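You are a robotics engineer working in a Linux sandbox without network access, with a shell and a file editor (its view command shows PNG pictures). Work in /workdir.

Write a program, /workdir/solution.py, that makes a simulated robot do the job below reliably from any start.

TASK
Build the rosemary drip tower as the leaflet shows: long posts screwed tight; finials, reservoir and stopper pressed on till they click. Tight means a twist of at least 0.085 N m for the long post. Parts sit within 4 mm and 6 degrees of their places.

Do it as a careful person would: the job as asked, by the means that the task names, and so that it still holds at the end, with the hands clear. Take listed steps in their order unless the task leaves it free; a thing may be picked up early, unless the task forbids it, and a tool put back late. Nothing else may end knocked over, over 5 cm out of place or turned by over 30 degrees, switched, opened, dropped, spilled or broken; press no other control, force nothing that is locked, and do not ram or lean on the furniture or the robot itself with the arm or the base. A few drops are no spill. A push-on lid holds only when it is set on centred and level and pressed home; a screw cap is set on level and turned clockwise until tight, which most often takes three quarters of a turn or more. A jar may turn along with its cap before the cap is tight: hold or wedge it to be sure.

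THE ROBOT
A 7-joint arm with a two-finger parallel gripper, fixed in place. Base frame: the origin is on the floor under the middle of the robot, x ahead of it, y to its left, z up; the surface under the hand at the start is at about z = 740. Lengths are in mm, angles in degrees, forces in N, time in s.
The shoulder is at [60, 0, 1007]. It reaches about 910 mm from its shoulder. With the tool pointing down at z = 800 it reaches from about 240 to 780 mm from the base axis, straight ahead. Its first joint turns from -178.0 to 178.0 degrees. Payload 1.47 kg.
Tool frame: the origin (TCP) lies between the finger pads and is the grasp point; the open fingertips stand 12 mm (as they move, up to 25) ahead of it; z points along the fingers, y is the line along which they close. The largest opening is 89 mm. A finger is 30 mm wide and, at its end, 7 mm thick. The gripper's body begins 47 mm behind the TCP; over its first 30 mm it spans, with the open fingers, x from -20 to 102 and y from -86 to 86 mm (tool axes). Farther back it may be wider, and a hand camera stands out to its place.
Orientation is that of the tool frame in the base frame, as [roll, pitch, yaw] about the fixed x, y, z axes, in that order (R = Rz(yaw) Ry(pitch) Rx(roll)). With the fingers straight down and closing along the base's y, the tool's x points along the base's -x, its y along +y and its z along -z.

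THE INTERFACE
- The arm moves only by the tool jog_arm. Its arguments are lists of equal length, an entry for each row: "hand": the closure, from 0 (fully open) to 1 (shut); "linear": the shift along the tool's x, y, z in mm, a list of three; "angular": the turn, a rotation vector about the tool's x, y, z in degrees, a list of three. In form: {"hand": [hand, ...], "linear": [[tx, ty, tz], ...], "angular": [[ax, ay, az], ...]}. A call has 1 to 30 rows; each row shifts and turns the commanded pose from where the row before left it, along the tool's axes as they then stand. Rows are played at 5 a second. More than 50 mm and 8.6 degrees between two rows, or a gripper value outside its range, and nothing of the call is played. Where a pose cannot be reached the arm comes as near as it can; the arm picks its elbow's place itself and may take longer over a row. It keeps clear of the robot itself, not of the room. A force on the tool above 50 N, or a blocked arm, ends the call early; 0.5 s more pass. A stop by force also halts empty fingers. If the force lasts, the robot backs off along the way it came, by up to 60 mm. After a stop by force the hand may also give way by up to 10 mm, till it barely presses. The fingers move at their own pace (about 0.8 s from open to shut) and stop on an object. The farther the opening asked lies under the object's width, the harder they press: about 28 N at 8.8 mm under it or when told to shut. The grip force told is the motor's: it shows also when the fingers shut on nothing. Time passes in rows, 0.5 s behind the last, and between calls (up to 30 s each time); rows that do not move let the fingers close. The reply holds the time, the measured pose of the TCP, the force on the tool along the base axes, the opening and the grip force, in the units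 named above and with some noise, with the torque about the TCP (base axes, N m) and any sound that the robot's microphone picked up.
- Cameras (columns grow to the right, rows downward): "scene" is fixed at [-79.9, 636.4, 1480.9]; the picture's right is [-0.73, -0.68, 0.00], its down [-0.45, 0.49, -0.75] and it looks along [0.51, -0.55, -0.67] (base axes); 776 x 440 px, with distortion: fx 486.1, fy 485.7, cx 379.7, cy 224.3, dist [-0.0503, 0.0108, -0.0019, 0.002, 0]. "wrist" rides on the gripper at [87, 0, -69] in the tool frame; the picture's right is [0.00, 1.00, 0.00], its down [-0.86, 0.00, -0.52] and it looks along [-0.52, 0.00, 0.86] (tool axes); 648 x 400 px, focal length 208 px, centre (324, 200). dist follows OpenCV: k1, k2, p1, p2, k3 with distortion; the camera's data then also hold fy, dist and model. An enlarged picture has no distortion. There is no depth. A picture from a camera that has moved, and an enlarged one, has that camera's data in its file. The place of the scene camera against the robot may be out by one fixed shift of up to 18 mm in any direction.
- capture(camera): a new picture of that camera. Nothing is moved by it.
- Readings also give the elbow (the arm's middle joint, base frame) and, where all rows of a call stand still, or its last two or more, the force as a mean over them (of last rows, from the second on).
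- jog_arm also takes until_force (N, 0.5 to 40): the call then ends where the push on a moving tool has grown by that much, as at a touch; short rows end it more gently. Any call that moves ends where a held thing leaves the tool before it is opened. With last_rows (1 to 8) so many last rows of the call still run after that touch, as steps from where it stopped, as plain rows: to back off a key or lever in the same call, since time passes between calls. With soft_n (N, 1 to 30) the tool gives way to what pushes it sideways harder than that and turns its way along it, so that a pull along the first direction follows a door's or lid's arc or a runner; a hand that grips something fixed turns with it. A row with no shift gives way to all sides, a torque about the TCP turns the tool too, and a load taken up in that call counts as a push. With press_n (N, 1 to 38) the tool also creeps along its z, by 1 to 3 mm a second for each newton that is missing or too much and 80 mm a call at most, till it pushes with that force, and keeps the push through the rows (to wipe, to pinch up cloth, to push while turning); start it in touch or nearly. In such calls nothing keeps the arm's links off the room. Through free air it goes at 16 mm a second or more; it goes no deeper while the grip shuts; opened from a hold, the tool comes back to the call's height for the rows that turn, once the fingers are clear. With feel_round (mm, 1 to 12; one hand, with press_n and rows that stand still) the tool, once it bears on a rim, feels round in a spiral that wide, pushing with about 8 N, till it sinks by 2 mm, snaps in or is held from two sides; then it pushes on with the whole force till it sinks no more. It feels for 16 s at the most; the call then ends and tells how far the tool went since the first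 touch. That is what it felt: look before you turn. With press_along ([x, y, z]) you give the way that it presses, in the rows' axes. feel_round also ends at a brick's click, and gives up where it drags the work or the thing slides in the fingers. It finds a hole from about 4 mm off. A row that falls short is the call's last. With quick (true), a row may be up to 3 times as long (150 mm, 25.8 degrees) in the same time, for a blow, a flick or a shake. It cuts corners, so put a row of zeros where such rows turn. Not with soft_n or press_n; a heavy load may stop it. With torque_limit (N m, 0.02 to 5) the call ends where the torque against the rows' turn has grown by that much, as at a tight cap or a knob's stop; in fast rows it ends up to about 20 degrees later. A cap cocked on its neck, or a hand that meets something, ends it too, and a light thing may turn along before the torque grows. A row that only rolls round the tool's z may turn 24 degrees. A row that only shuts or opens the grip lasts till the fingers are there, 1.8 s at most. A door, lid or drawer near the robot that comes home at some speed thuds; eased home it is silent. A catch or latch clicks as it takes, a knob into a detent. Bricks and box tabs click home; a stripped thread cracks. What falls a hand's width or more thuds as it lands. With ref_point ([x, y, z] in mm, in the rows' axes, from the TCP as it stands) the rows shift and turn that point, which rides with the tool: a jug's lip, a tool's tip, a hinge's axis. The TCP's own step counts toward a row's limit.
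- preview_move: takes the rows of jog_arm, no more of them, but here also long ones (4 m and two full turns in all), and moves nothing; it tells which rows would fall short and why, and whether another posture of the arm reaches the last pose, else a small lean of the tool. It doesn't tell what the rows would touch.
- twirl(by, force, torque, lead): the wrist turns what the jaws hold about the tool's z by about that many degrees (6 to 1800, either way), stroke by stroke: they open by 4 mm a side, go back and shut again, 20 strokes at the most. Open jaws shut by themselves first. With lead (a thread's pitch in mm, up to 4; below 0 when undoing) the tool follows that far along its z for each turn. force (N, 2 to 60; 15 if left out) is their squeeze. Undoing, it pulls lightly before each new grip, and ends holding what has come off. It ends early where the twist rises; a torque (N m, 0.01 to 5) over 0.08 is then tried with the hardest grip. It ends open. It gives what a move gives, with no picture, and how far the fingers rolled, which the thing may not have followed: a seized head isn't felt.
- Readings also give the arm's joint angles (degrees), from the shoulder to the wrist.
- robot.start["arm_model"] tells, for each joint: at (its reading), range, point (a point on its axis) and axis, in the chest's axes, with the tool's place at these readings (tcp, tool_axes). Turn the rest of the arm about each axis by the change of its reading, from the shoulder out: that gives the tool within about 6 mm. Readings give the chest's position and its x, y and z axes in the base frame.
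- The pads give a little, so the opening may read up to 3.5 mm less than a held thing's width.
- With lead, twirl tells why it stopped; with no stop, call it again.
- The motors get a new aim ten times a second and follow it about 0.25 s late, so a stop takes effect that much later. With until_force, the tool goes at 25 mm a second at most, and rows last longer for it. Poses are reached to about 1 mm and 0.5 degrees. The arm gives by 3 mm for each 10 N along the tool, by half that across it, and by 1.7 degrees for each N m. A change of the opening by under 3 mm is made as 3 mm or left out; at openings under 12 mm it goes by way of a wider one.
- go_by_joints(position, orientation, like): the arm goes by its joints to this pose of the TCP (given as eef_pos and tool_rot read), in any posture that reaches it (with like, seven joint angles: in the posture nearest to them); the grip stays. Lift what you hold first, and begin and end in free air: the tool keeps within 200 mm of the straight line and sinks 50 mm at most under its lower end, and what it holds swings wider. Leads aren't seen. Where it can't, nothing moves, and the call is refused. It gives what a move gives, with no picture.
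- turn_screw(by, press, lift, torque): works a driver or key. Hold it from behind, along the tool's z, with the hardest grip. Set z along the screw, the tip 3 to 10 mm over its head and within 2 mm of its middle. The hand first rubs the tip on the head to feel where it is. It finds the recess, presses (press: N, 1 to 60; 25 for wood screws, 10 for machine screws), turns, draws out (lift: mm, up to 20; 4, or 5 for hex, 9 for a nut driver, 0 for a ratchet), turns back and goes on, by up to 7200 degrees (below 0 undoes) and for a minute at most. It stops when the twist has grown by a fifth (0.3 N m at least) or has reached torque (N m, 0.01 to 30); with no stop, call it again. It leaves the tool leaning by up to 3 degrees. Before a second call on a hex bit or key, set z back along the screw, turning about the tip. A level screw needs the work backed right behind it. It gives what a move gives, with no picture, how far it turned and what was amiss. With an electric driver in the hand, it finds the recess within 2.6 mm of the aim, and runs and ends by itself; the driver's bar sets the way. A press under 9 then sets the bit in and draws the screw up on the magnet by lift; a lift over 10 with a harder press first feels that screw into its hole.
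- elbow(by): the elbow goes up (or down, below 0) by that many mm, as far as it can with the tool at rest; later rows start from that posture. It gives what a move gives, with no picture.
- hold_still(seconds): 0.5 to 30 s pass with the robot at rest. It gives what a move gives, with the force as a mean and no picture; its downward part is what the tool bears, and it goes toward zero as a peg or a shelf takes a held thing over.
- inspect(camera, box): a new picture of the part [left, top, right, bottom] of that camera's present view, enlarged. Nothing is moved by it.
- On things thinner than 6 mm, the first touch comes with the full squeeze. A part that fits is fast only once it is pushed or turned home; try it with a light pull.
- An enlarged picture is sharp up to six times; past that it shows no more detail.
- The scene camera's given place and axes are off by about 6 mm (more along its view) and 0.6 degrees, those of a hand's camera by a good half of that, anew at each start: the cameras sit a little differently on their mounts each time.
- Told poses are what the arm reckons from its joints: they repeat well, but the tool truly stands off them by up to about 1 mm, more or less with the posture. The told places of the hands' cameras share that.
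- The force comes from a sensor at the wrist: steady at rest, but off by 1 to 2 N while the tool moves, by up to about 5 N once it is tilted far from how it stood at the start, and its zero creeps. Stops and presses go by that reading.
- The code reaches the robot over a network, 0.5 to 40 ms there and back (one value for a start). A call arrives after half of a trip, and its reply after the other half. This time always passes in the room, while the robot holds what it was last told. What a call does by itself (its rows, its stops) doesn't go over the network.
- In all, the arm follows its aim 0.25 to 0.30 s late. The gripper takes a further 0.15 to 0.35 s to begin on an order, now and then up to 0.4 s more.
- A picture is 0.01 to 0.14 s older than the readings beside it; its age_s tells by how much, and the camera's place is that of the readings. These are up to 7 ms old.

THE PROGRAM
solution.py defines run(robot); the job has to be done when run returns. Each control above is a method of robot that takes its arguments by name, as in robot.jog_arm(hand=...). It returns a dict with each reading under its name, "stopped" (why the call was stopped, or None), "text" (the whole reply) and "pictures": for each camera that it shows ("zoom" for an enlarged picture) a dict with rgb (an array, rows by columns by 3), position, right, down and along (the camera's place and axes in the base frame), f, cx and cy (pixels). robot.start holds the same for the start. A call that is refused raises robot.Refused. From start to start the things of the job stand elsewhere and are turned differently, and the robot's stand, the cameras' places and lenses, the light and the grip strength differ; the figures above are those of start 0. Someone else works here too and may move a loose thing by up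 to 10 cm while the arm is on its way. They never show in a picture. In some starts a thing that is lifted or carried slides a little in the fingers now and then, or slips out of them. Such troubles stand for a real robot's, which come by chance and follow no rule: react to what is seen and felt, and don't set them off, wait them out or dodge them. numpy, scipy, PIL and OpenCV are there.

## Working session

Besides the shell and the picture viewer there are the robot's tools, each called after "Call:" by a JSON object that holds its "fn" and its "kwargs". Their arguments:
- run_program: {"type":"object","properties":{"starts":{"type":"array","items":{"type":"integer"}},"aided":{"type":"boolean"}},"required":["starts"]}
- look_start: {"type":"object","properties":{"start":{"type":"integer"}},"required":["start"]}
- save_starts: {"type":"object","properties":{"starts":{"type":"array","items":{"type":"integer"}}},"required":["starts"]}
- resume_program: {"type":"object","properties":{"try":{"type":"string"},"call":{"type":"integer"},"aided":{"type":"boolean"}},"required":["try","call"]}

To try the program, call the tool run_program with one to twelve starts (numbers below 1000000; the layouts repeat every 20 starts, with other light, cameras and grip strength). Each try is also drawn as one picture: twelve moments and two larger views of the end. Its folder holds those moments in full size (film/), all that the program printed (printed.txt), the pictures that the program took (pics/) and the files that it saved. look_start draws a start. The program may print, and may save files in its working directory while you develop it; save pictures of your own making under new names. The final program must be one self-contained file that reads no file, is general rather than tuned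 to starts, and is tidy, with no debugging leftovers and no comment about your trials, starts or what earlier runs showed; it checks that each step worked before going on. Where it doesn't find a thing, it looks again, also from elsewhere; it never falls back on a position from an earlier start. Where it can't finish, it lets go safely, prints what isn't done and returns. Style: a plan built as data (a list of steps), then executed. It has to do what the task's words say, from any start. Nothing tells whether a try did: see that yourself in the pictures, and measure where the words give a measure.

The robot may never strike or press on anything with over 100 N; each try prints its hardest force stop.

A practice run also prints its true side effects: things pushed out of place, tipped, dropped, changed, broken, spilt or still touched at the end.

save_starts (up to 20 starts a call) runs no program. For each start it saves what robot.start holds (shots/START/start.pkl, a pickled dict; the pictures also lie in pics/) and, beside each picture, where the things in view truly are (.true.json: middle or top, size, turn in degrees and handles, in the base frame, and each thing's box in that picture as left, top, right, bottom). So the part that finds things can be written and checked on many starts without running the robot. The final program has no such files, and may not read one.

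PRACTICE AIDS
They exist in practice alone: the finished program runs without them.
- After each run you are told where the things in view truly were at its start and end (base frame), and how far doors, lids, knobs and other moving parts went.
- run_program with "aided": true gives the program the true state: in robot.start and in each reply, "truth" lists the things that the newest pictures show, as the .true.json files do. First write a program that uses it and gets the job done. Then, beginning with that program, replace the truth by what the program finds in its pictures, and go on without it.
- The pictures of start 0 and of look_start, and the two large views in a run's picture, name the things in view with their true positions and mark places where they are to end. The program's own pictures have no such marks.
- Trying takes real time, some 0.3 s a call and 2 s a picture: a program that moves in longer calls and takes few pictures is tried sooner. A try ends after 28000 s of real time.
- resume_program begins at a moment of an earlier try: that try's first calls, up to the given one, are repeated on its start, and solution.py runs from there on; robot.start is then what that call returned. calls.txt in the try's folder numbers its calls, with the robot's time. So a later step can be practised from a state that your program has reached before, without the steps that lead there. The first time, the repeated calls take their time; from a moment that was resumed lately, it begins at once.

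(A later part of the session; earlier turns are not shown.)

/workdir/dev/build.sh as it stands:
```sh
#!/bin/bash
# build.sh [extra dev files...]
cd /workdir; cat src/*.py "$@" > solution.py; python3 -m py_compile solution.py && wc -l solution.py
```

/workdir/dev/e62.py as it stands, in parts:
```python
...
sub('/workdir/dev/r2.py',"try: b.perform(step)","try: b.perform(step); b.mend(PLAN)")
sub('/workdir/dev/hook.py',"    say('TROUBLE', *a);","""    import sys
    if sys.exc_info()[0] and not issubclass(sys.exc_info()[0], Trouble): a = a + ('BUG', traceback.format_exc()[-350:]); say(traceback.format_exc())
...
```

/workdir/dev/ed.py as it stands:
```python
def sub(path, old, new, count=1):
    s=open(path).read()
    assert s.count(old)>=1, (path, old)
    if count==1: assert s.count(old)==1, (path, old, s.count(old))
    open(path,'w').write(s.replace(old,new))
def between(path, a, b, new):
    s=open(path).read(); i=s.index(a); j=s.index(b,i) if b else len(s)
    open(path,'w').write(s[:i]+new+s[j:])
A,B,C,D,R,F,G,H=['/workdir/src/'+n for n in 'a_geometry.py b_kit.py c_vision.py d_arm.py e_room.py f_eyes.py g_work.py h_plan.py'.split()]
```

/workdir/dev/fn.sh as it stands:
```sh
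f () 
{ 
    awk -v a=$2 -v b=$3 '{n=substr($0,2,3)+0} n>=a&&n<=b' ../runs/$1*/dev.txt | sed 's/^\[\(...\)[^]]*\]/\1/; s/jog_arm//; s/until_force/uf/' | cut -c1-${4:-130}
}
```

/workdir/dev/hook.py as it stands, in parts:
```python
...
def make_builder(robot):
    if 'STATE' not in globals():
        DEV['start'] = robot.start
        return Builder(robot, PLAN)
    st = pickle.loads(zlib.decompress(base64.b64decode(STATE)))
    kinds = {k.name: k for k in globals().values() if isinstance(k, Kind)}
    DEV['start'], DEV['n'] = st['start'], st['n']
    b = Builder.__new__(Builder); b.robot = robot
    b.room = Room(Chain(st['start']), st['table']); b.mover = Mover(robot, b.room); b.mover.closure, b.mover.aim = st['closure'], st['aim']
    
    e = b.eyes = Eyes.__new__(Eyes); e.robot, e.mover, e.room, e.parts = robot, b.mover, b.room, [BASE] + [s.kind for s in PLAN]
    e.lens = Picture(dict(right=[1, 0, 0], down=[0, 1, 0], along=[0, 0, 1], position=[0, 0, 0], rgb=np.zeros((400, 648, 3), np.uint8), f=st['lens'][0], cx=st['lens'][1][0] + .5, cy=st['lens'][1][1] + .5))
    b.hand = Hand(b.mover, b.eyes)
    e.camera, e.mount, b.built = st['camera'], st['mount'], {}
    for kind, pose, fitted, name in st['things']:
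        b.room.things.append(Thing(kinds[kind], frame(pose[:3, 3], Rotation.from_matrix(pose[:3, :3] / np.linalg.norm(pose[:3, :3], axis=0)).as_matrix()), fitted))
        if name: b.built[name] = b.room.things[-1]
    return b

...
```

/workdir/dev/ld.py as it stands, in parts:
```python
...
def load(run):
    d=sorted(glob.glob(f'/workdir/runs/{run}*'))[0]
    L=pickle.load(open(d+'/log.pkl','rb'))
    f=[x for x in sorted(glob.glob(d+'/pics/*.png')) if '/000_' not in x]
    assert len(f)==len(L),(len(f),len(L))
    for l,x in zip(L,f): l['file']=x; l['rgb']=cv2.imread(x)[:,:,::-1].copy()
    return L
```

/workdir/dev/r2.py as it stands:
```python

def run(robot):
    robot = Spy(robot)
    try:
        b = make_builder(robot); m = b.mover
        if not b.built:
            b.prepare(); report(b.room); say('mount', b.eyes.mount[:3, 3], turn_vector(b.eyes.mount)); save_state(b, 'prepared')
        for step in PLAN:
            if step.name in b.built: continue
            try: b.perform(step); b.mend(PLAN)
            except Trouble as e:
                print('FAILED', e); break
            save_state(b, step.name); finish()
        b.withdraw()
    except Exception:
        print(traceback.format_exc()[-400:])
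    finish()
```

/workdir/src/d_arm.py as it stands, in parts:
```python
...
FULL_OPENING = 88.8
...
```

```bash
cd /workdir/dev && cat > state.py <<'E'
# state.py RUN CALL [now] -> dev/st.py   (now: the last state before CALL, to be used at CALL)
import sys,glob,pickle,zlib,base64
S=pickle.load(open(glob.glob(f'/workdir/runs/{sys.argv[1]}*')[0]+'/states.pkl','rb'))
n=int(sys.argv[2]); st=S[max(k for k in S if k<=n)]
if len(sys.argv)>3: st['aim']=None; st['n']=n
open('/workdir/dev/st.py','w').write('STATE = %r\n'%base64.b64encode(zlib.compress(pickle.dumps(st))).decode())
E
python3 - <<'E'
from ed import *
sub('/workdir/dev/hook.py',"b.mover.closure, b.mover.aim = st['closure'], st['aim']","b.mover.closure, b.mover.aim = (st['closure'], st['aim']) if st['aim'] is not None else (1 - b.mover.opening / FULL_OPENING, b.mover.aim)")
E
tail -4 ../runs/028_start47/calls.txt; python3 state.py 028_start47 387 now; ./build.sh dev/hook.py dev/st.py dev/r2.py
```

```text
387 866.5 s inspect
388 883.8 s jog_arm
389 885.1 s jog_arm
390 886.1 s go_by_joints
2180 solution.py
```

Call:
{"fn": "resume_program", "kwargs": {"try": "028_start47", "call": 387, "aided": true}}

```text
start 47: the program ran to its end; ended at 1538 s after 386 calls; force stops 0; side effects: none; picture: runs/029_start47/film.png
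truly, at the start (base frame, mm): tower base middle [495.0, 387.0, 757.0], turned -136.0 degrees; short post middle [239.0, 614.0, 791.0], turned -13.0 degrees; short post middle [293.0, 601.0, 791.0], turned -13.0 degrees; short post middle [346.0, 589.0, 791.0], turned -13.0 degrees; ring shelf middle [679.0, 267.0, 745.0], turned -49.0 degrees; ring shelf middle [837.0, 121.0, 745.0], turned -12.0 degrees; drip dish middle [108.0, 615.0, 747.0], turned 34.0 degrees; small carafe middle [243.0, 506.0, 773.0], turned -46.0 degrees; infusion cup middle [274.0, 414.0, 770.0], turned -54.0 degrees; steel filter middle [127.0, 490.0, 766.0], turned -130.0 degrees; rosemary pod middle [584.0, 195.0, 769.0], turned 149.0 degrees; spreader lid middle [517.0, 138.0, 748.0], turned 121.0 degrees; drip valve middle [358.0, 217.0, 761.0], turned 73.0 degrees; long post middle [251.0, 666.0, 810.0], turned -13.0 degrees; finial middle [163.0, 383.0, 751.0], turned -122.0 degrees; long post middle [305.0, 654.0, 810.0], turned -13.0 degrees
truly, at the end (base frame, mm): tower base middle [495.0, 388.0, 757.0], turned -136.0 degrees; short post middle [511.0, 440.0, 923.0], turned 1.0 degrees; short post middle [443.0, 375.0, 923.0], turned -4.0 degrees; ring shelf middle [496.0, 389.0, 873.0], turned -16.0 degrees; ring shelf middle [497.0, 389.0, 953.0], turned -16.0 degrees; drip dish middle [496.0, 388.0, 766.0], turned 166.0 degrees; small carafe middle [496.0, 388.0, 796.0], turned -51.0 degrees; infusion cup middle [496.0, 389.0, 874.0], turned -70.0 degrees; steel filter middle [496.0, 389.0, 888.0], turned -168.0 degrees; drip valve middle [497.0, 389.0, 968.0], turned 87.0 degrees; long post middle [511.0, 440.0, 828.0], turned -4.0 degrees; finial middle [443.0,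 375.0, 969.0], turned -138.0 degrees; long post middle [443.0, 375.0, 828.0], turned -6.0 degrees; finial middle [533.0, 349.0, 969.0], turned -54.0 degrees; finial middle [511.0, 440.0, 969.0], turned -63.0 degrees; amber reservoir middle [497.0, 389.0, 1016.0], turned 23.0 degrees
390 short post 3: the short post isn't where it was
442 short post 3: the short post slipped from the fingers
662 reservoir: the reservoir slipped from the fingers
```

```bash
cd /workdir/dev && source fn.sh; f 029_start47 400 500 140 | grep -v "go_by" | head -90
```

```text
403 SEARCH short post [347. 590. 791.] 3
407 EXAMINE True 0.85 short post [526. 582. 748.] tilt 90 dir -45 ->  [526. 583. 748.] tilt 90 dir -49 TRUE off 0.6 tilt 90
407 plan short post None
407 plan short post None
408    1  [484.0, 561.7, 884.9] F [-0.2, 1.5, -0.9] w 0.0   
410    6 {'uf': 10.0} [519.7, 590.3, 807.7] F [0.0, 1.3, -0.2] w 0.0   
411    fit fit_loose found 0.87 shift [ 0.16 -0.09 -0.02] turn [ 0.    0.   -0.06]
412    4 {'uf': 6.0} [521.2, 592.0, 789.0] F [-0.4, 0.8, 0.4] w 0.0   
413    13 {'uf': 6.0} [521.2, 592.2, 786.4] F [-0.3, 1.4, -0.2] w 0.0 stopped in row 8: the force on the tool changed by as much as was aske
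413 short 4.2
414    10  [511.8, 581.8, 810.8] F [-0.2, 1.4, -0.3] w 0.0   
416    fit fit_loose found 0.85 shift [ 0.28  0.5  -0.25] turn [-0.   -0.   -0.44]
417    5 {'uf': 6.0} [522.3, 589.7, 788.7] F [-0.1, 0.9, -0.1] w 0.0   
418    13 {'uf': 6.0} [521.6, 590.5, 783.5] F [-0.1, 1.2, 0.6] w 0.0 stopped in row 11: the force on the tool changed by as much as was aske
418 short 1.7
419    10  [511.5, 579.9, 807.4] F [0.2, 1.4, -0.7] w 0.0   
422    5 {'uf': 10.0} [514.8, 584.0, 806.7] F [-0.4, 1.2, -0.8] w 0.0   
423    fit fit_loose found 0.87 shift [-0.24 -0.1   0.19] turn [0.   0.   0.21]
424    4 {'uf': 6.0} [520.2, 587.7, 787.5] F [0.1, 0.9, -0.2] w 0.0   
425    13 {'uf': 6.0} [520.4, 587.6, 782.1] F [-0.3, 1.3, -0.4] w 0.0 stopped in row 13: the force on the tool changed by as much as was ask
425 short 0.7
426    10  [510.0, 577.7, 805.9] F [0.0, 1.2, -0.6] w 0.0   
428    fit fit_loose found 0.91 shift [-0.22  0.08  0.1 ] turn [0.   0.   0.08]
429    4 {'uf': 6.0} [514.0, 582.0, 787.8] F [0.1, 1.1, -0.9] w 0.0   
430    13 {'uf': 6.0} [514.7, 582.1, 781.9] F [-0.4, 1.2, -0.3] w 0.0 stopped in row 13: the force on the tool changed by as much as was ask
430 short 0.4
431    10  [504.2, 571.7, 805.4] F [-0.5, 1.3, -0.7] w 0.0   
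431 plan short post None
431 plan short post ('cost 2.8 lean 90', array([-22.79,  -6.11,  22.5 ]), 'tilt 90->90')
432    1  [504.3, 571.8, 805.7] F [-0.5, 1.3, -0.1] w 29.9   
434    fit fit_loose found 0.80 shift [-0.15  0.08 -0.03] turn [-0.   -0.    0.01]
435    1  [490.0, 576.1, 790.8] F [-0.4, 1.3, -0.7] w 29.9   
436    5 {'uf': 8} [490.4, 577.1, 770.9] F [-0.5, 1.3, -0.2] w 29.9   
437    1  [490.3, 577.0, 770.7] F [-0.5, 1.1, -0.5] w 15.6   
438    3  [489.8, 576.8, 805.9] F [-0.1, 1.2, -1.4] w 15.6   
439    fit fit found 0.70 shift [0.43 0.17 0.64] turn [-0.03 -0.1   0.31]
439    fit fit found 0.64 shift [0.02 0.25 0.01] turn [-0.16 -0.15  0.44]
439    fit fit found 0.70 shift [0.4  0.36 0.22] turn [ 0.05 -0.02  0.35]
439    fit fit found 0.66 shift [0.17 0.2  0.03] turn [-0.37 -0.35  0.46]
439    fit fit found 0.70 shift [0.4  0.36 0.22] turn [ 0.05 -0.02  0.35]
442    25 {'uf': 10.0} [465.7, 163.2, 967.2] F [-0.4, 1.1, -1.0] w 0.0 stopped in row 7: the held thing left the tool; the commanded pose is
442 TROUBLE short post 3: the short post slipped from the fingers
443    2  [465.6, 163.3, 967.3] F [-0.7, 1.3, -0.6] w 0.0  {'heard': 'thud'} 
444    2 {'uf': 25} [465.2, 163.0, 987.5] F [-0.6, 1.2, -0.8] w 0.0   
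445    1  [465.3, 163.0, 987.4] F [-0.9, 1.2, -0.5] w 88.4   
455 SEARCH short post [444. 157. 944.] 3
459 EXAMINE True 0.79 short post [647. 275. 748.] tilt 90 dir -120 ->  [650. 273. 748.] tilt 90 dir -125 TRUE off 0.6 tilt 90
459 plan short post ('cost 16.9 lean 60', array([-23.23,   0.  ,  39.54]), 'tilt 90->0')
460    1  [643.0, 281.3, 892.5] F [-0.5, 1.3, -0.7] w 29.3   
461    30 {'uf': 10.0} [652.9, 311.3, 838.6] F [-0.2, 1.3, -0.8] w 29.3   
462    14 {'uf': 10.0} [652.6, 276.8, 810.9] F [-0.3, 1.5, -0.9] w 29.3   
463    fit fit_loose found 0.80 shift [0.02 0.17 0.08] turn [-0.    0.    0.06]
464    1  [653.0, 277.8, 796.7] F [-0.7, 1.3, -0.1] w 29.3   
465    5 {'uf': 8} [652.8, 277.9, 771.4] F [-0.5, 1.9, -0.4] w 29.3   
466    1  [652.8, 278.0, 771.3] F [-0.6, 1.8, -0.4] w 15.6   
467    3  [652.6, 277.4, 810.6] F [-0.5, 1.4, -1.3] w 15.6   
468    fit fit found 0.77 shift [-0.62 -0.56  0.43] turn [ 0.09  0.04 -0.14]
468    fit fit found 0.74 shift [-0.09  0.3  -0.24] turn [ 0.1   0.01 -0.1 ]
468    fit fit found 0.71 shift [-0.73 -0.58 -1.74] turn [-1.28  0.96 -0.08]
468    fit fit found 0.42 shift [-0.71 -0.68 -0.29] turn [-0.6  0.5 -0.1]
468    fit fit found 0.75 shift [-0.19  0.07  0.22] turn [ 0.05  0.06 -0.14]
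470    30  [635.9, 195.4, 838.4] F [-0.2, 1.7, -0.6] w 15.6   
471    30  [575.9, 159.6, 859.2] F [-0.2, 1.8, -0.7] w 15.6   
472    15  [527.7, 158.2, 880.9] F [0.1, 2.0, -0.8] w 15.6   
473    fit fit found 0.48 shift [ 0.02 -0.19 -0.17] turn [-0.51  1.01  0.06]
473    fit fit found 0.83 shift [-0.02 -0.2  -0.05] turn [-0.11 -0.05  0.02]
473    fit fit found 0.83 shift [1.59 0.24 1.11] turn [ 0.38 -1.82  0.03]
473    fit fit found 0.82 shift [-1.6  -0.63 -1.3 ] turn [-0.6   1.74  0.01]
473    fit fit found 0.82 shift [-1.6  -0.63 -1.3 ] turn [-0.6   1.74  0.01]
473 LOAD [-0.1  0.2 -0.1 -0.  -2.  -0.1]
474    1  [526.9, 157.6, 876.7] F [-0.3, 2.1, -1.0] w 15.6   
475    19 {'uf': 6.0} [527.4, 158.1, 784.8] F [-0.2, 2.1, -0.5] w 15.6   
476    30 {'uf': 6.0} [527.5, 158.1, 777.9] F [-0.3, 2.6, 0.1] w 15.6 stopped in row 11: the force on the tool changed by as much as was ask
476 short 20.0
477    1  [527.5, 158.0, 777.9] F [0.2, 2.2, -0.2] w 23.5   
478    7  [526.3, 158.3, 880.9] F [-0.1, 1.8, -0.2] w 23.5   
478 plan short post ('cost 0.1 lean 0', array([ 0.  ,  0.  , 67.09]), 'tilt 0->0')
479    1  [526.4, 158.2, 880.7] F [-0.2, 2.0, -0.3] w 29.7   
483    fit fit_loose found 0.51 shift [1.64 0.56 0.03] turn [0. 0. 0.]
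484    1  [549.5, 164.3, 866.6] F [0.1, 0.9, -0.6] w 29.7   
485    12 {'uf': 8} [549.7, 164.6, 807.4] F [0.0, 1.2, -1.1] w 29.7   
486    1  [549.7, 164.6, 807.1] F [0.0, 1.4, -1.1] w 15.6   
487    5  [549.1, 164.2, 881.3] F [0.1, 1.2, -0.9] w 15.6   
490    fit fit found 0.60 shift [ 1.11 -0.44 -0.17] turn [-0.05 -0.56  0.01]
490    fit fit found 0.80 shift [-0.21 -0.08 -0.38] turn [ 0.09  0.12 -0.01]
490    fit fit found 0.73 shift [ 0.83 -0.53 -0.15] turn [-0.23 -0.71  0.01]
490    fit fit found 0.71 shift [-0.43 -0.27 -0.13] turn [0.02 0.45 0.02]
490    fit fit found 0.80 shift [-0.21 -0.08 -0.38] turn [ 0.09  0.12 -0.01]
491    fit locate_tower found 0.73 shift [-0.56 -0.02 -0.38] turn [0.   0.   0.16]
492    1  [532.7, 350.5, 1017.9] F [0.1, 1.4, -1.2] w 15.6   
```

```bash
cd /workdir/dev && ./build.sh dev/hook.py dev/r2.py
```

```text
2179 solution.py
```

Call:
{"fn": "run_program", "kwargs": {"starts": [41,42,44,45,46,48,50,52,54,55,56,57], "aided": true}}

```text
start 41: the program ran to its end; ended at 1122 s after 582 calls; force stops 0; side effects: none; picture: runs/030_start41/film.png
truly, at the start (base frame, mm): tower base middle [447.0, 407.0, 757.0], turned -33.0 degrees; short post middle [278.0, 596.0, 791.0], turned -16.0 degrees; short post middle [331.0, 582.0, 791.0], turned -16.0 degrees; short post middle [384.0, 567.0, 791.0], turned -16.0 degrees; ring shelf middle [583.0, 264.0, 745.0], turned -36.0 degrees; ring shelf middle [847.0, 222.0, 745.0], turned -127.0 degrees; drip dish middle [182.0, 461.0, 747.0], turned -46.0 degrees; small carafe middle [290.0, 471.0, 773.0], turned -5.0 degrees; infusion cup middle [314.0, 260.0, 770.0], turned 136.0 degrees; steel filter middle [283.0, 341.0, 766.0], turned -134.0 degrees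; rosemary pod middle [580.0, 3.0, 769.0], turned -144.0 degrees; spreader lid middle [697.0, 162.0, 748.0], turned 80.0 degrees; drip valve middle [558.0, 90.0, 761.0], turned 32.0 degrees; long post middle [292.0, 648.0, 810.0], turned -16.0 degrees; finial middle [631.0, 385.0, 751.0], turned -73.0 degrees; long post middle [345.0, 634.0, 810.0], turned -16.0 degrees
truly, at the end (base frame, mm): tower base middle [446.0, 407.0, 757.0], turned -33.0 degrees; short post middle [476.0, 453.0, 923.0], turned -19.0 degrees; short post middle [392.0, 411.0, 923.0], turned -33.0 degrees; short post middle [470.0, 359.0, 923.0], turned 11.0 degrees; ring shelf middle [446.0, 408.0, 873.0], turned -33.0 degrees; ring shelf middle [446.0, 409.0, 953.0], turned -153.0 degrees; drip dish middle [446.0, 409.0, 766.0], turned -63.0 degrees; small carafe middle [446.0, 409.0, 796.0], turned -7.0 degrees; infusion cup middle [445.0, 408.0, 874.0], turned 134.0 degrees; steel filter middle [446.0, 408.0, 888.0], turned -153.0 degrees; drip valve middle [446.0, 409.0, 968.0], turned 59.0 degrees; long post middle [475.0, 453.0, 828.0], turned -76.0 degrees; finial middle [470.0, 359.0, 969.0], turned -62.0 degrees; long post middle [392.0, 410.0, 827.0], turned -64.0 degrees; finial middle [392.0, 411.0, 969.0], turned 29.0 degrees; long post middle [471.0, 359.0, 828.0], turned -30.0 degrees

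start 42: the program ran to its end; ended at 1151 s after 577 calls; force stops 0; side effects: none; picture: runs/030_start42/film.png
truly, at the start (base frame, mm): tower base middle [375.0, 432.0, 757.0], turned 131.0 degrees; short post middle [176.0, 637.0, 791.0], turned -35.0 degrees; short post middle [221.0, 606.0, 791.0], turned -35.0 degrees; short post middle [267.0, 575.0, 791.0], turned -35.0 degrees; ring shelf middle [511.0, 303.0, 745.0], turned -42.0 degrees; ring shelf middle [724.0, 248.0, 745.0], turned -142.0 degrees; drip dish middle [-51.0, 642.0, 747.0], turned 106.0 degrees; small carafe middle [230.0, 255.0, 773.0], turned -47.0 degrees; infusion cup middle [47.0, 573.0, 770.0], turned -170.0 degrees; steel filter middle [141.0, 497.0, 766.0], turned -100.0 degrees; rosemary pod middle [244.0, 348.0, 769.0], turned -163.0 degrees; spreader lid middle [294.0, 300.0, 748.0], turned 60.0 degrees; drip valve middle [460.0, 95.0, 761.0], turned -146.0 degrees; long post middle [207.0, 682.0, 810.0], turned -35.0 degrees; finial middle [133.0, 391.0, 751.0], turned 171.0 degrees; long post middle [252.0, 651.0, 810.0], turned -35.0 degrees
truly, at the end (base frame, mm): tower base middle [375.0, 432.0, 757.0], turned 130.0 degrees; short post middle [334.0, 397.0, 923.0], turned -70.0 degrees; short post middle [365.0, 485.0, 923.0], turned -54.0 degrees; ring shelf middle [375.0, 431.0, 873.0], turned 11.0 degrees; ring shelf middle [376.0, 432.0, 953.0], turned -110.0 degrees; drip dish middle [375.0, 431.0, 766.0], turned 57.0 degrees; small carafe middle [376.0, 430.0, 796.0], turned -127.0 degrees; infusion cup middle [374.0, 431.0, 874.0], turned 156.0 degrees; steel filter middle [375.0, 431.0, 888.0], turned -120.0 degrees; spreader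 lid middle [375.0, 431.0, 922.0], turned -57.0 degrees; drip valve middle [375.0, 432.0, 968.0], turned -107.0 degrees; finial middle [365.0, 485.0, 969.0], turned 151.0 degrees; long post middle [334.0, 397.0, 827.0], turned -67.0 degrees; finial middle [334.0, 397.0, 969.0], turned 87.0 degrees; long post middle [365.0, 485.0, 828.0], turned -64.0 degrees; finial middle [426.0, 413.0, 969.0], turned -122.0 degrees
226 spreader lid: the spreader lid isn't where it was

start 44: the program ran to its end; ended at 1262 s after 627 calls; force stops 0; side effects: none; picture: runs/030_start44/film.png
truly, at the start (base frame, mm): tower base middle [516.0, -17.0, 757.0], turned -85.0 degrees; short post middle [452.0, 254.0, 791.0], turned -75.0 degrees; short post middle [466.0, 201.0, 791.0], turned -75.0 degrees; short post middle [479.0, 148.0, 791.0], turned -75.0 degrees; ring shelf middle [546.0, -231.0, 745.0], turned 105.0 degrees; ring shelf middle [598.0, -423.0, 745.0], turned -76.0 degrees; drip dish middle [363.0, 111.0, 747.0], turned 178.0 degrees; small carafe middle [257.0, 112.0, 773.0], turned 120.0 degrees; infusion cup middle [305.0, 212.0, 770.0], turned 149.0 degrees; steel filter middle [478.0, 367.0, 766.0], turned -33.0 degrees; rosemary pod middle [312.0, -301.0, 769.0], turned 127.0 degrees; spreader lid middle [391.0, -502.0, 748.0], turned 88.0 degrees; drip valve middle [413.0, -361.0, 761.0], turned 168.0 degrees; long post middle [504.0, 268.0, 810.0], turned -75.0 degrees; finial middle [546.0, 389.0, 751.0], turned 147.0 degrees; long post middle [518.0, 214.0, 810.0], turned -75.0 degrees
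truly, at the end (base frame, mm): tower base middle [516.0, -18.0, 757.0], turned -85.0 degrees; short post middle [485.0, 26.0, 923.0], turned -146.0 degrees; ring shelf middle [517.0, -18.0, 873.0], turned 155.0 degrees; ring shelf middle [517.0, -18.0, 953.0], turned -85.0 degrees; drip dish middle [517.0, -18.0, 766.0], turned -176.0 degrees; small carafe middle [517.0, -18.0, 796.0], turned 95.0 degrees; infusion cup middle [516.0, -18.0, 874.0], turned 110.0 degrees; drip valve middle [518.0, -18.0, 968.0], turned 154.0 degrees; finial middle [570.0, -13.0, 969.0], turned 93.0 degrees; finial middle [485.0, 26.0, 969.0], turned -114.0 degrees; long post middle [485.0, 26.0, 827.0], turned -115.0 degrees; finial middle [494.0, -67.0, 969.0], turned 101.0 degrees; amber reservoir middle [518.0, -18.0, 1016.0], turned 125.0 degrees; stopper middle [518.0, -18.0, 1056.0], turned -47.0 degrees; leaflet middle [767.0, -59.0, 873.0], turned -83.0 degrees
463 drip valve: the drip valve slipped from the fingers
487 drip valve: the drip valve slipped from the fingers

start 45: the program ran to its end; ended at 1220 s after 582 calls; force stops 0; side effects: none; picture: runs/030_start45/film.png
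truly, at the start (base frame, mm): tower base middle [467.0, 145.0, 757.0], turned -124.0 degrees; short post middle [524.0, 415.0, 791.0], turned -85.0 degrees; short post middle [528.0, 360.0, 791.0], turned -85.0 degrees; short post middle [532.0, 305.0, 791.0], turned -85.0 degrees; ring shelf middle [481.0, -148.0, 745.0], turned -96.0 degrees; ring shelf middle [583.0, -356.0, 745.0], turned 142.0 degrees; drip dish middle [499.0, 588.0, 747.0], turned -134.0 degrees; small carafe middle [426.0, 389.0, 773.0], turned -65.0 degrees; infusion cup middle [379.0, 601.0, 770.0], turned 73.0 degrees; steel filter middle [292.0, 267.0, 766.0], turned -32.0 degrees; rosemary pod middle [308.0, 70.0, 769.0], turned -3.0 degrees; spreader lid middle [436.0, -330.0, 748.0], turned -143.0 degrees; drip valve middle [327.0, -229.0, 761.0], turned -106.0 degrees; long post middle [577.0, 419.0, 810.0], turned -85.0 degrees; finial middle [343.0, 378.0, 751.0], turned 57.0 degrees; long post middle [582.0, 364.0, 810.0], turned -85.0 degrees
truly, at the end (base frame, mm): tower base middle [465.0, 146.0, 757.0], turned -124.0 degrees; short post middle [416.0, 122.0, 923.0], turned -106.0 degrees; short post middle [468.0, 200.0, 923.0], turned -75.0 degrees; ring shelf middle [465.0, 147.0, 873.0], turned -3.0 degrees; ring shelf middle [465.0, 147.0, 953.0], turned -123.0 degrees; drip dish middle [464.0, 147.0, 766.0], turned 57.0 degrees; small carafe middle [464.0, 147.0, 796.0], turned -83.0 degrees; infusion cup middle [465.0, 147.0, 874.0], turned 39.0 degrees; steel filter middle [465.0, 147.0, 888.0], turned -51.0 degrees; drip valve middle [465.0, 148.0, 968.0], turned -35.0 degrees; finial middle [468.0, 200.0, 969.0], turned 8.0 degrees; long post middle [417.0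, 122.0, 828.0], turned -114.0 degrees; finial middle [510.0, 117.0, 969.0], turned 155.0 degrees; long post middle [468.0, 200.0, 828.0], turned -99.0 degrees; finial middle [416.0, 122.0, 969.0], turned 82.0 degrees; amber reservoir middle [465.0, 148.0, 1016.0], turned -138.0 degrees
231 spreader lid: the spreader lid isn't where it was

start 46: the program ran to its end; ended at 1171 s after 584 calls; force stops 0; side effects: none; picture: runs/030_start46/film.png
truly, at the start (base frame, mm): tower base middle [423.0, 427.0, 757.0], turned 41.0 degrees; short post middle [158.0, 667.0, 791.0], turned -28.0 degrees; short post middle [206.0, 641.0, 791.0], turned -28.0 degrees; short post middle [255.0, 615.0, 791.0], turned -28.0 degrees; ring shelf middle [584.0, 306.0, 745.0], turned -62.0 degrees; ring shelf middle [801.0, 180.0, 745.0], turned 58.0 degrees; drip dish middle [275.0, 516.0, 747.0], turned 23.0 degrees; small carafe middle [58.0, 481.0, 773.0], turned 55.0 degrees; infusion cup middle [148.0, 546.0, 770.0], turned 106.0 degrees; steel filter middle [227.0, 364.0, 766.0], turned 158.0 degrees; rosemary pod middle [598.0, 92.0, 769.0], turned -68.0 degrees; spreader lid middle [421.0, 87.0, 748.0], turned 84.0 degrees; drip valve middle [340.0, 295.0, 761.0], turned 2.0 degrees; long post middle [183.0, 715.0, 810.0], turned -28.0 degrees; finial middle [170.0, 447.0, 751.0], turned 74.0 degrees; long post middle [232.0, 689.0, 810.0], turned -28.0 degrees
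truly, at the end (base frame, mm): tower base middle [422.0, 426.0, 757.0], turned 41.0 degrees; short post middle [405.0, 376.0, 923.0], turned -78.0 degrees; ring shelf middle [422.0, 427.0, 873.0], turned -80.0 degrees; ring shelf middle [423.0, 427.0, 953.0], turned 41.0 degrees; drip valve middle [423.0, 427.0, 968.0], turned 44.0 degrees; finial middle [475.0, 437.0, 969.0], turned 55.0 degrees; long post middle [405.0, 375.0, 828.0], turned -68.0 degrees; finial middle [387.0, 467.0, 969.0], turned -37.0 degrees; finial middle [405.0, 376.0, 969.0], turned 152.0 degrees; amber reservoir middle [423.0, 427.0, 1016.0], turned -138.0 degrees; stopper middle [423.0, 427.0, 1056.0], turned 80.0 degrees; leaflet middle [617.0, 576.0, 873.0], turned -40.0 degrees

start 48: the program ran to its end; ended at 1338 s after 663 calls; force stops 0; side effects: none; picture: runs/030_start48/film.png
truly, at the start (base frame, mm): tower base middle [552.0, 376.0, 757.0], turned 134.0 degrees; short post middle [303.0, 610.0, 791.0], turned -42.0 degrees; short post middle [344.0, 573.0, 791.0], turned -42.0 degrees; short post middle [385.0, 536.0, 791.0], turned -42.0 degrees; ring shelf middle [692.0, 237.0, 745.0], turned -35.0 degrees; ring shelf middle [889.0, 166.0, 745.0], turned 95.0 degrees; drip dish middle [412.0, 772.0, 747.0], turned -95.0 degrees; small carafe middle [431.0, 452.0, 773.0], turned -167.0 degrees; infusion cup middle [329.0, 410.0, 770.0], turned -134.0 degrees; steel filter middle [207.0, 445.0, 766.0], turned 165.0 degrees; rosemary pod middle [406.0, 173.0, 769.0], turned -59.0 degrees; spreader lid middle [578.0, 26.0, 748.0], turned -102.0 degrees; drip valve middle [556.0, 120.0, 761.0], turned 145.0 degrees; long post middle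 [339.0, 650.0, 810.0], turned -42.0 degrees; finial middle [463.0, 267.0, 751.0], turned -66.0 degrees; long post middle [380.0, 613.0, 810.0], turned -42.0 degrees
truly, at the end (base frame, mm): tower base middle [553.0, 375.0, 757.0], turned 134.0 degrees; short post middle [515.0, 337.0, 923.0], turned -104.0 degrees; short post middle [540.0, 427.0, 923.0], turned -58.0 degrees; ring shelf middle [554.0, 375.0, 873.0], turned 14.0 degrees; ring shelf middle [554.0, 375.0, 953.0], turned 134.0 degrees; drip dish middle [554.0, 374.0, 766.0], turned 100.0 degrees; small carafe middle [554.0, 373.0, 796.0], turned 135.0 degrees; infusion cup middle [553.0, 374.0, 874.0], turned -164.0 degrees; steel filter middle [554.0, 374.0, 888.0], turned 120.0 degrees; drip valve middle [555.0, 375.0, 968.0], turned 161.0 degrees; finial middle [515.0, 337.0, 969.0], turned -37.0 degrees; long post middle [514.0, 337.0, 828.0], turned -65.0 degrees; finial middle [605.0, 360.0, 969.0], turned -76.0 degrees; long post middle [539.0, 427.0, 827.0], turned -86.0 degrees; finial middle [540.0, 427.0, 969.0], turned 63.0 degrees; amber reservoir middle [555.0, 375.0, 1016.0], turned 55.0 degrees
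157 carafe: the carafe isn't where it was

start 50: the program ran to its end; ended at 1131 s after 586 calls; force stops 0; side effects: none; picture: runs/030_start50/film.png
truly, at the start (base frame, mm): tower base middle [488.0, 384.0, 757.0], turned -44.0 degrees; short post middle [250.0, 568.0, 791.0], turned -30.0 degrees; short post middle [298.0, 540.0, 791.0], turned -30.0 degrees; short post middle [346.0, 513.0, 791.0], turned -30.0 degrees; ring shelf middle [672.0, 251.0, 745.0], turned 144.0 degrees; ring shelf middle [830.0, 146.0, 745.0], turned 145.0 degrees; drip dish middle [243.0, 750.0, 747.0], turned 119.0 degrees; small carafe middle [231.0, 363.0, 773.0], turned 24.0 degrees; infusion cup middle [152.0, 493.0, 770.0], turned 59.0 degrees; steel filter middle [126.0, 637.0, 766.0], turned -26.0 degrees; rosemary pod middle [299.0, 275.0, 769.0], turned -161.0 degrees; spreader lid middle [298.0, 411.0, 748.0], turned -99.0 degrees; drip valve middle [617.0, 87.0, 761.0], turned 17.0 degrees; long post middle [277.0, 614.0, 810.0], turned -30.0 degrees; finial middle [190.0, 416.0, 751.0], turned 148.0 degrees; long post middle [325.0, 587.0, 810.0], turned -30.0 degrees
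truly, at the end (base frame, mm): tower base middle [487.0, 384.0, 757.0], turned -44.0 degrees; short post middle [502.0, 332.0, 923.0], turned -29.0 degrees; short post middle [434.0, 397.0, 923.0], turned -104.0 degrees; short post middle [525.0, 423.0, 923.0], turned -74.0 degrees; ring shelf middle [487.0, 385.0, 873.0], turned -164.0 degrees; ring shelf middle [487.0, 384.0, 953.0], turned -164.0 degrees; drip dish middle [487.0, 385.0, 766.0], turned 166.0 degrees; small carafe middle [488.0, 385.0, 796.0], turned 10.0 degrees; infusion cup middle [486.0, 384.0, 874.0], turned 31.0 degrees; steel filter middle [487.0, 384.0, 888.0], turned -70.0 degrees; spreader lid middle [487.0, 384.0, 923.0], turned -98.0 degrees; drip valve middle [486.0, 385.0, 968.0], turned 48.0 degrees; long post middle [502.0, 332.0, 828.0], turned -66.0 degrees; finial middle [525.0, 423.0, 969.0], turned 103.0 degrees; long post middle [435.0, 397.0, 828.0], turned -65.0 degrees; finial middle [502.0, 332.0, 969.0], turned 122.0 degrees

start 52: the program ran to its end; ended at 1175 s after 589 calls; force stops 0; side effects: none; picture: runs/030_start52/film.png
truly, at the start (base frame, mm): tower base middle [341.0, 510.0, 757.0], turned 144.0 degrees; short post middle [164.0, 692.0, 791.0], turned -38.0 degrees; short post middle [207.0, 658.0, 791.0], turned -38.0 degrees; short post middle [251.0, 625.0, 791.0], turned -38.0 degrees; ring shelf middle [499.0, 318.0, 745.0], turned -125.0 degrees; ring shelf middle [711.0, 150.0, 745.0], turned -156.0 degrees; drip dish middle [-21.0, 683.0, 747.0], turned -18.0 degrees; small carafe middle [137.0, 609.0, 773.0], turned 84.0 degrees; infusion cup middle [20.0, 554.0, 770.0], turned 124.0 degrees; steel filter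 middle [194.0, 431.0, 766.0], turned -129.0 degrees; rosemary pod middle [441.0, 79.0, 769.0], turned -3.0 degrees; spreader lid middle [299.0, 285.0, 748.0], turned -3.0 degrees; drip valve middle [585.0, 220.0, 761.0], turned -38.0 degrees; long post middle [197.0, 734.0, 810.0], turned -38.0 degrees; finial middle [122.0, 766.0, 751.0], turned -116.0 degrees; long post middle [240.0, 701.0, 810.0], turned -38.0 degrees
truly, at the end (base frame, mm): tower base middle [339.0, 508.0, 757.0], turned 144.0 degrees; short post middle [307.0, 464.0, 923.0], turned -59.0 degrees; short post middle [317.0, 557.0, 923.0], turned -43.0 degrees; ring shelf middle [338.0, 507.0, 873.0], turned -96.0 degrees; ring shelf middle [339.0, 508.0, 953.0], turned -96.0 degrees; drip dish middle [339.0, 508.0, 766.0], turned -39.0 degrees; small carafe middle [338.0, 509.0, 796.0], turned 45.0 degrees; infusion cup middle [338.0, 508.0, 874.0], turned 102.0 degrees; steel filter middle [338.0, 509.0, 888.0], turned -136.0 degrees; drip valve middle [339.0, 508.0, 968.0], turned 0.0 degrees; finial middle [392.0, 503.0, 969.0], turned -152.0 degrees; long post middle [307.0, 464.0, 828.0], turned -72.0 degrees; finial middle [307.0, 464.0, 969.0], turned -5.0 degrees; long post middle [317.0, 557.0, 827.0], turned -57.0 degrees; finial middle [317.0, 557.0, 969.0], turned -162.0 degrees; amber reservoir middle [339.0, 508.0, 1016.0], turned -107.0 degrees

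start 54: the program ran to its end; ended at 1177 s after 591 calls; force stops 0; side effects: none; picture: runs/030_start54/film.png
truly, at the start (base frame, mm): tower base middle [340.0, 441.0, 757.0], turned -57.0 degrees; short post middle [190.0, 660.0, 791.0], turned -41.0 degrees; short post middle [231.0, 624.0, 791.0], turned -41.0 degrees; short post middle [273.0, 588.0, 791.0], turned -41.0 degrees; ring shelf middle [540.0, 377.0, 745.0], turned -42.0 degrees; ring shelf middle [712.0, 230.0, 745.0], turned 100.0 degrees; drip dish middle [-46.0, 567.0, 747.0], turned -3.0 degrees; small carafe middle [35.0, 478.0, 773.0], turned -37.0 degrees; infusion cup middle [30.0, 723.0, 770.0], turned -120.0 degrees; steel filter middle [140.0, 532.0, 766.0], turned -141.0 degrees; rosemary pod middle [276.0, 217.0, 769.0], turned -56.0 degrees; spreader lid middle [390.0, 234.0, 748.0], turned 34.0 degrees; drip valve middle [479.0, 97.0, 761.0], turned 175.0 degrees; long post middle [225.0, 701.0, 810.0], turned -41.0 degrees; finial middle [334.0, 750.0, 751.0], turned -92.0 degrees; long post middle [267.0, 665.0, 810.0], turned -41.0 degrees
truly, at the end (base frame, mm): tower base middle [339.0, 442.0, 757.0], turned -57.0 degrees; short post middle [341.0, 388.0, 923.0], turned -53.0 degrees; short post middle [290.0, 466.0, 923.0], turned 7.0 degrees; short post middle [384.0, 471.0, 923.0], turned -84.0 degrees; ring shelf middle [338.0, 442.0, 873.0], turned -57.0 degrees; ring shelf middle [338.0, 443.0, 953.0], turned -177.0 degrees; drip dish middle [338.0, 443.0, 766.0], turned -1.0 degrees; small carafe middle [339.0, 443.0, 796.0], turned -94.0 degrees; infusion cup middle [337.0, 442.0, 874.0], turned -147.0 degrees; steel filter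 middle [337.0, 442.0, 888.0], turned -154.0 degrees; drip valve middle [337.0, 443.0, 968.0], turned -136.0 degrees; long post middle [341.0, 388.0, 828.0], turned -60.0 degrees; finial middle [341.0, 388.0, 969.0], turned -88.0 degrees; long post middle [291.0, 466.0, 828.0], turned -63.0 degrees; finial middle [384.0, 471.0, 969.0], turned 26.0 degrees; long post middle [384.0, 471.0, 827.0], turned -82.0 degrees

start 55: the program ran to its end; ended at 1418 s after 763 calls; force stops 0; side effects: none; picture: runs/030_start55/film.png
truly, at the start (base frame, mm): tower base middle [417.0, 379.0, 757.0], turned -35.0 degrees; short post middle [227.0, 640.0, 791.0], turned -72.0 degrees; short post middle [245.0, 588.0, 791.0], turned -72.0 degrees; short post middle [262.0, 536.0, 791.0], turned -72.0 degrees; ring shelf middle [573.0, 272.0, 745.0], turned -135.0 degrees; ring shelf middle [859.0, 208.0, 745.0], turned 60.0 degrees; drip dish middle [226.0, 410.0, 747.0], turned 161.0 degrees; small carafe middle [155.0, 516.0, 773.0], turned -26.0 degrees; infusion cup middle [297.0, 256.0, 770.0], turned 9.0 degrees; steel filter middle [194.0, 309.0, 766.0], turned 175.0 degrees; rosemary pod middle [334.0, 178.0, 769.0], turned 91.0 degrees; spreader lid middle [498.0, 16.0, 748.0], turned 100.0 degrees; drip valve middle [668.0, 139.0, 761.0], turned -145.0 degrees; long post middle [278.0, 657.0, 810.0], turned -72.0 degrees; finial middle [-5.0, 522.0, 751.0], turned 32.0 degrees; long post middle [296.0, 605.0, 810.0], turned -72.0 degrees
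truly, at the end (base frame, mm): tower base middle [398.0, 374.0, 757.0], turned -48.0 degrees; short post middle [409.0, 321.0, 923.0], turned -51.0 degrees; short post middle [346.0, 391.0, 923.0], turned -138.0 degrees; short post middle [437.0, 411.0, 923.0], turned -104.0 degrees; ring shelf middle [398.0, 375.0, 873.0], turned -168.0 degrees; ring shelf middle [397.0, 374.0, 953.0], turned 72.0 degrees; drip dish middle [398.0, 373.0, 766.0], turned 127.0 degrees; small carafe middle [397.0, 374.0, 796.0], turned -128.0 degrees; infusion cup middle [397.0, 376.0, 874.0], turned -5.0 degrees; steel filter middle [398.0, 376.0, 888.0], turned 112.0 degrees; spreader lid middle [397.0, 376.0, 923.0], turned 106.0 degrees; drip valve middle [396.0, 373.0, 968.0], turned -119.0 degrees; long post middle [409.0, 321.0, 828.0], turned -113.0 degrees; finial middle [346.0, 391.0, 969.0], turned 60.0 degrees; long post middle [346.0, 390.0, 828.0], turned -100.0 degrees; finial middle [409.0, 321.0, 969.0], turned 86.0 degrees
514 finial 1: the finial isn't where it was
519 finial 1: the arm was stopped: stopped in row 23: the force on the tool changed by as much as was asked; the commanded pose now lies on the row's line, as far along as the tool got

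start 56: the program ran to its end; ended at 1219 s after 624 calls; force stops 0; side effects: none; picture: runs/030_start56/film.png
truly, at the start (base frame, mm): tower base middle [470.0, 498.0, 757.0], turned 134.0 degrees; short post middle [252.0, 667.0, 791.0], turned -27.0 degrees; short post middle [301.0, 642.0, 791.0], turned -27.0 degrees; short post middle [350.0, 617.0, 791.0], turned -27.0 degrees; ring shelf middle [657.0, 287.0, 745.0], turned -171.0 degrees; ring shelf middle [902.0, 172.0, 745.0], turned 110.0 degrees; drip dish middle [154.0, 614.0, 747.0], turned -71.0 degrees; small carafe middle [260.0, 534.0, 773.0], turned -83.0 degrees; infusion cup middle [168.0, 492.0, 770.0], turned 125.0 degrees; steel filter middle [45.0, 640.0, 766.0], turned -157.0 degrees; rosemary pod middle [574.0, 132.0, 769.0], turned -133.0 degrees; spreader lid middle [496.0, 180.0, 748.0], turned 36.0 degrees; drip valve middle [656.0, 72.0, 761.0], turned -55.0 degrees; long post middle [277.0, 715.0, 810.0], turned -27.0 degrees; finial middle [304.0, 327.0, 751.0], turned -19.0 degrees; long post middle [326.0, 690.0, 810.0], turned -27.0 degrees
truly, at the end (base frame, mm): tower base middle [470.0, 498.0, 757.0], turned 134.0 degrees; short post middle [431.0, 461.0, 923.0], turned -73.0 degrees; short post middle [457.0, 551.0, 923.0], turned -43.0 degrees; ring shelf middle [469.0, 498.0, 873.0], turned -107.0 degrees; ring shelf middle [470.0, 499.0, 953.0], turned 134.0 degrees; drip dish middle [471.0, 498.0, 766.0], turned -162.0 degrees; small carafe middle [472.0, 498.0, 796.0], turned -174.0 degrees; infusion cup middle [469.0, 499.0, 874.0], turned 93.0 degrees; steel filter middle [469.0, 499.0, 888.0], turned 157.0 degrees; drip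 valve middle [471.0, 500.0, 968.0], turned 2.0 degrees; finial middle [431.0, 461.0, 969.0], turned -19.0 degrees; long post middle [431.0, 461.0, 827.0], turned -72.0 degrees; finial middle [457.0, 551.0, 969.0], turned 178.0 degrees; long post middle [457.0, 551.0, 828.0], turned -51.0 degrees; finial middle [522.0, 484.0, 969.0], turned -56.0 degrees; amber reservoir middle [471.0, 500.0, 1016.0], turned -136.0 degrees

start 57: the program ran to its end; ended at 1086 s after 547 calls; force stops 0; side effects: none; picture: runs/030_start57/film.png
truly, at the start (base frame, mm): tower base middle [324.0, 422.0, 757.0], turned 140.0 degrees; short post middle [182.0, 636.0, 791.0], turned -44.0 degrees; short post middle [221.0, 597.0, 791.0], turned -44.0 degrees; short post middle [260.0, 559.0, 791.0], turned -44.0 degrees; ring shelf middle [533.0, 350.0, 745.0], turned -40.0 degrees; ring shelf middle [696.0, 28.0, 745.0], turned -167.0 degrees; drip dish middle [84.0, 457.0, 747.0], turned -84.0 degrees; small carafe middle [167.0, 735.0, 773.0], turned -29.0 degrees; infusion cup middle [154.0, 541.0, 770.0], turned 41.0 degrees; steel filter middle [207.0, 338.0, 766.0], turned -95.0 degrees; rosemary pod middle [505.0, 106.0, 769.0], turned 64.0 degrees; spreader lid middle [308.0, 234.0, 748.0], turned 73.0 degrees; drip valve middle [744.0, 292.0, 761.0], turned -121.0 degrees; long post middle [219.0, 674.0, 810.0], turned -44.0 degrees; finial middle [98.0, 584.0, 751.0], turned 100.0 degrees; long post middle [259.0, 636.0, 810.0], turned -44.0 degrees
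truly, at the end (base frame, mm): tower base middle [323.0, 421.0, 757.0], turned 140.0 degrees; short post middle [288.0, 380.0, 923.0], turned -70.0 degrees; short post middle [304.0, 472.0, 923.0], turned -40.0 degrees; ring shelf middle [323.0, 422.0, 873.0], turned 19.0 degrees; ring shelf middle [323.0, 421.0, 953.0], turned -100.0 degrees; drip dish middle [322.0, 422.0, 766.0], turned 175.0 degrees; small carafe middle [322.0, 422.0, 796.0], turned -55.0 degrees; infusion cup middle [322.0, 422.0, 874.0], turned 30.0 degrees; drip valve middle [323.0, 421.0, 968.0], turned -91.0 degrees; finial middle [304.0, 472.0, 969.0], turned 75.0 degrees; long post middle [288.0, 380.0, 828.0], turned -63.0 degrees; finial middle [288.0, 380.0, 969.0], turned 167.0 degrees; long post middle [304.0, 472.0, 828.0], turned -44.0 degrees; finial middle [376.0, 412.0, 969.0], turned 68.0 degrees; amber reservoir middle [323.0, 421.0, 1016.0], turned 110.0 degrees; stopper middle [323.0, 421.0, 1056.0], turned -139.0 degrees
```

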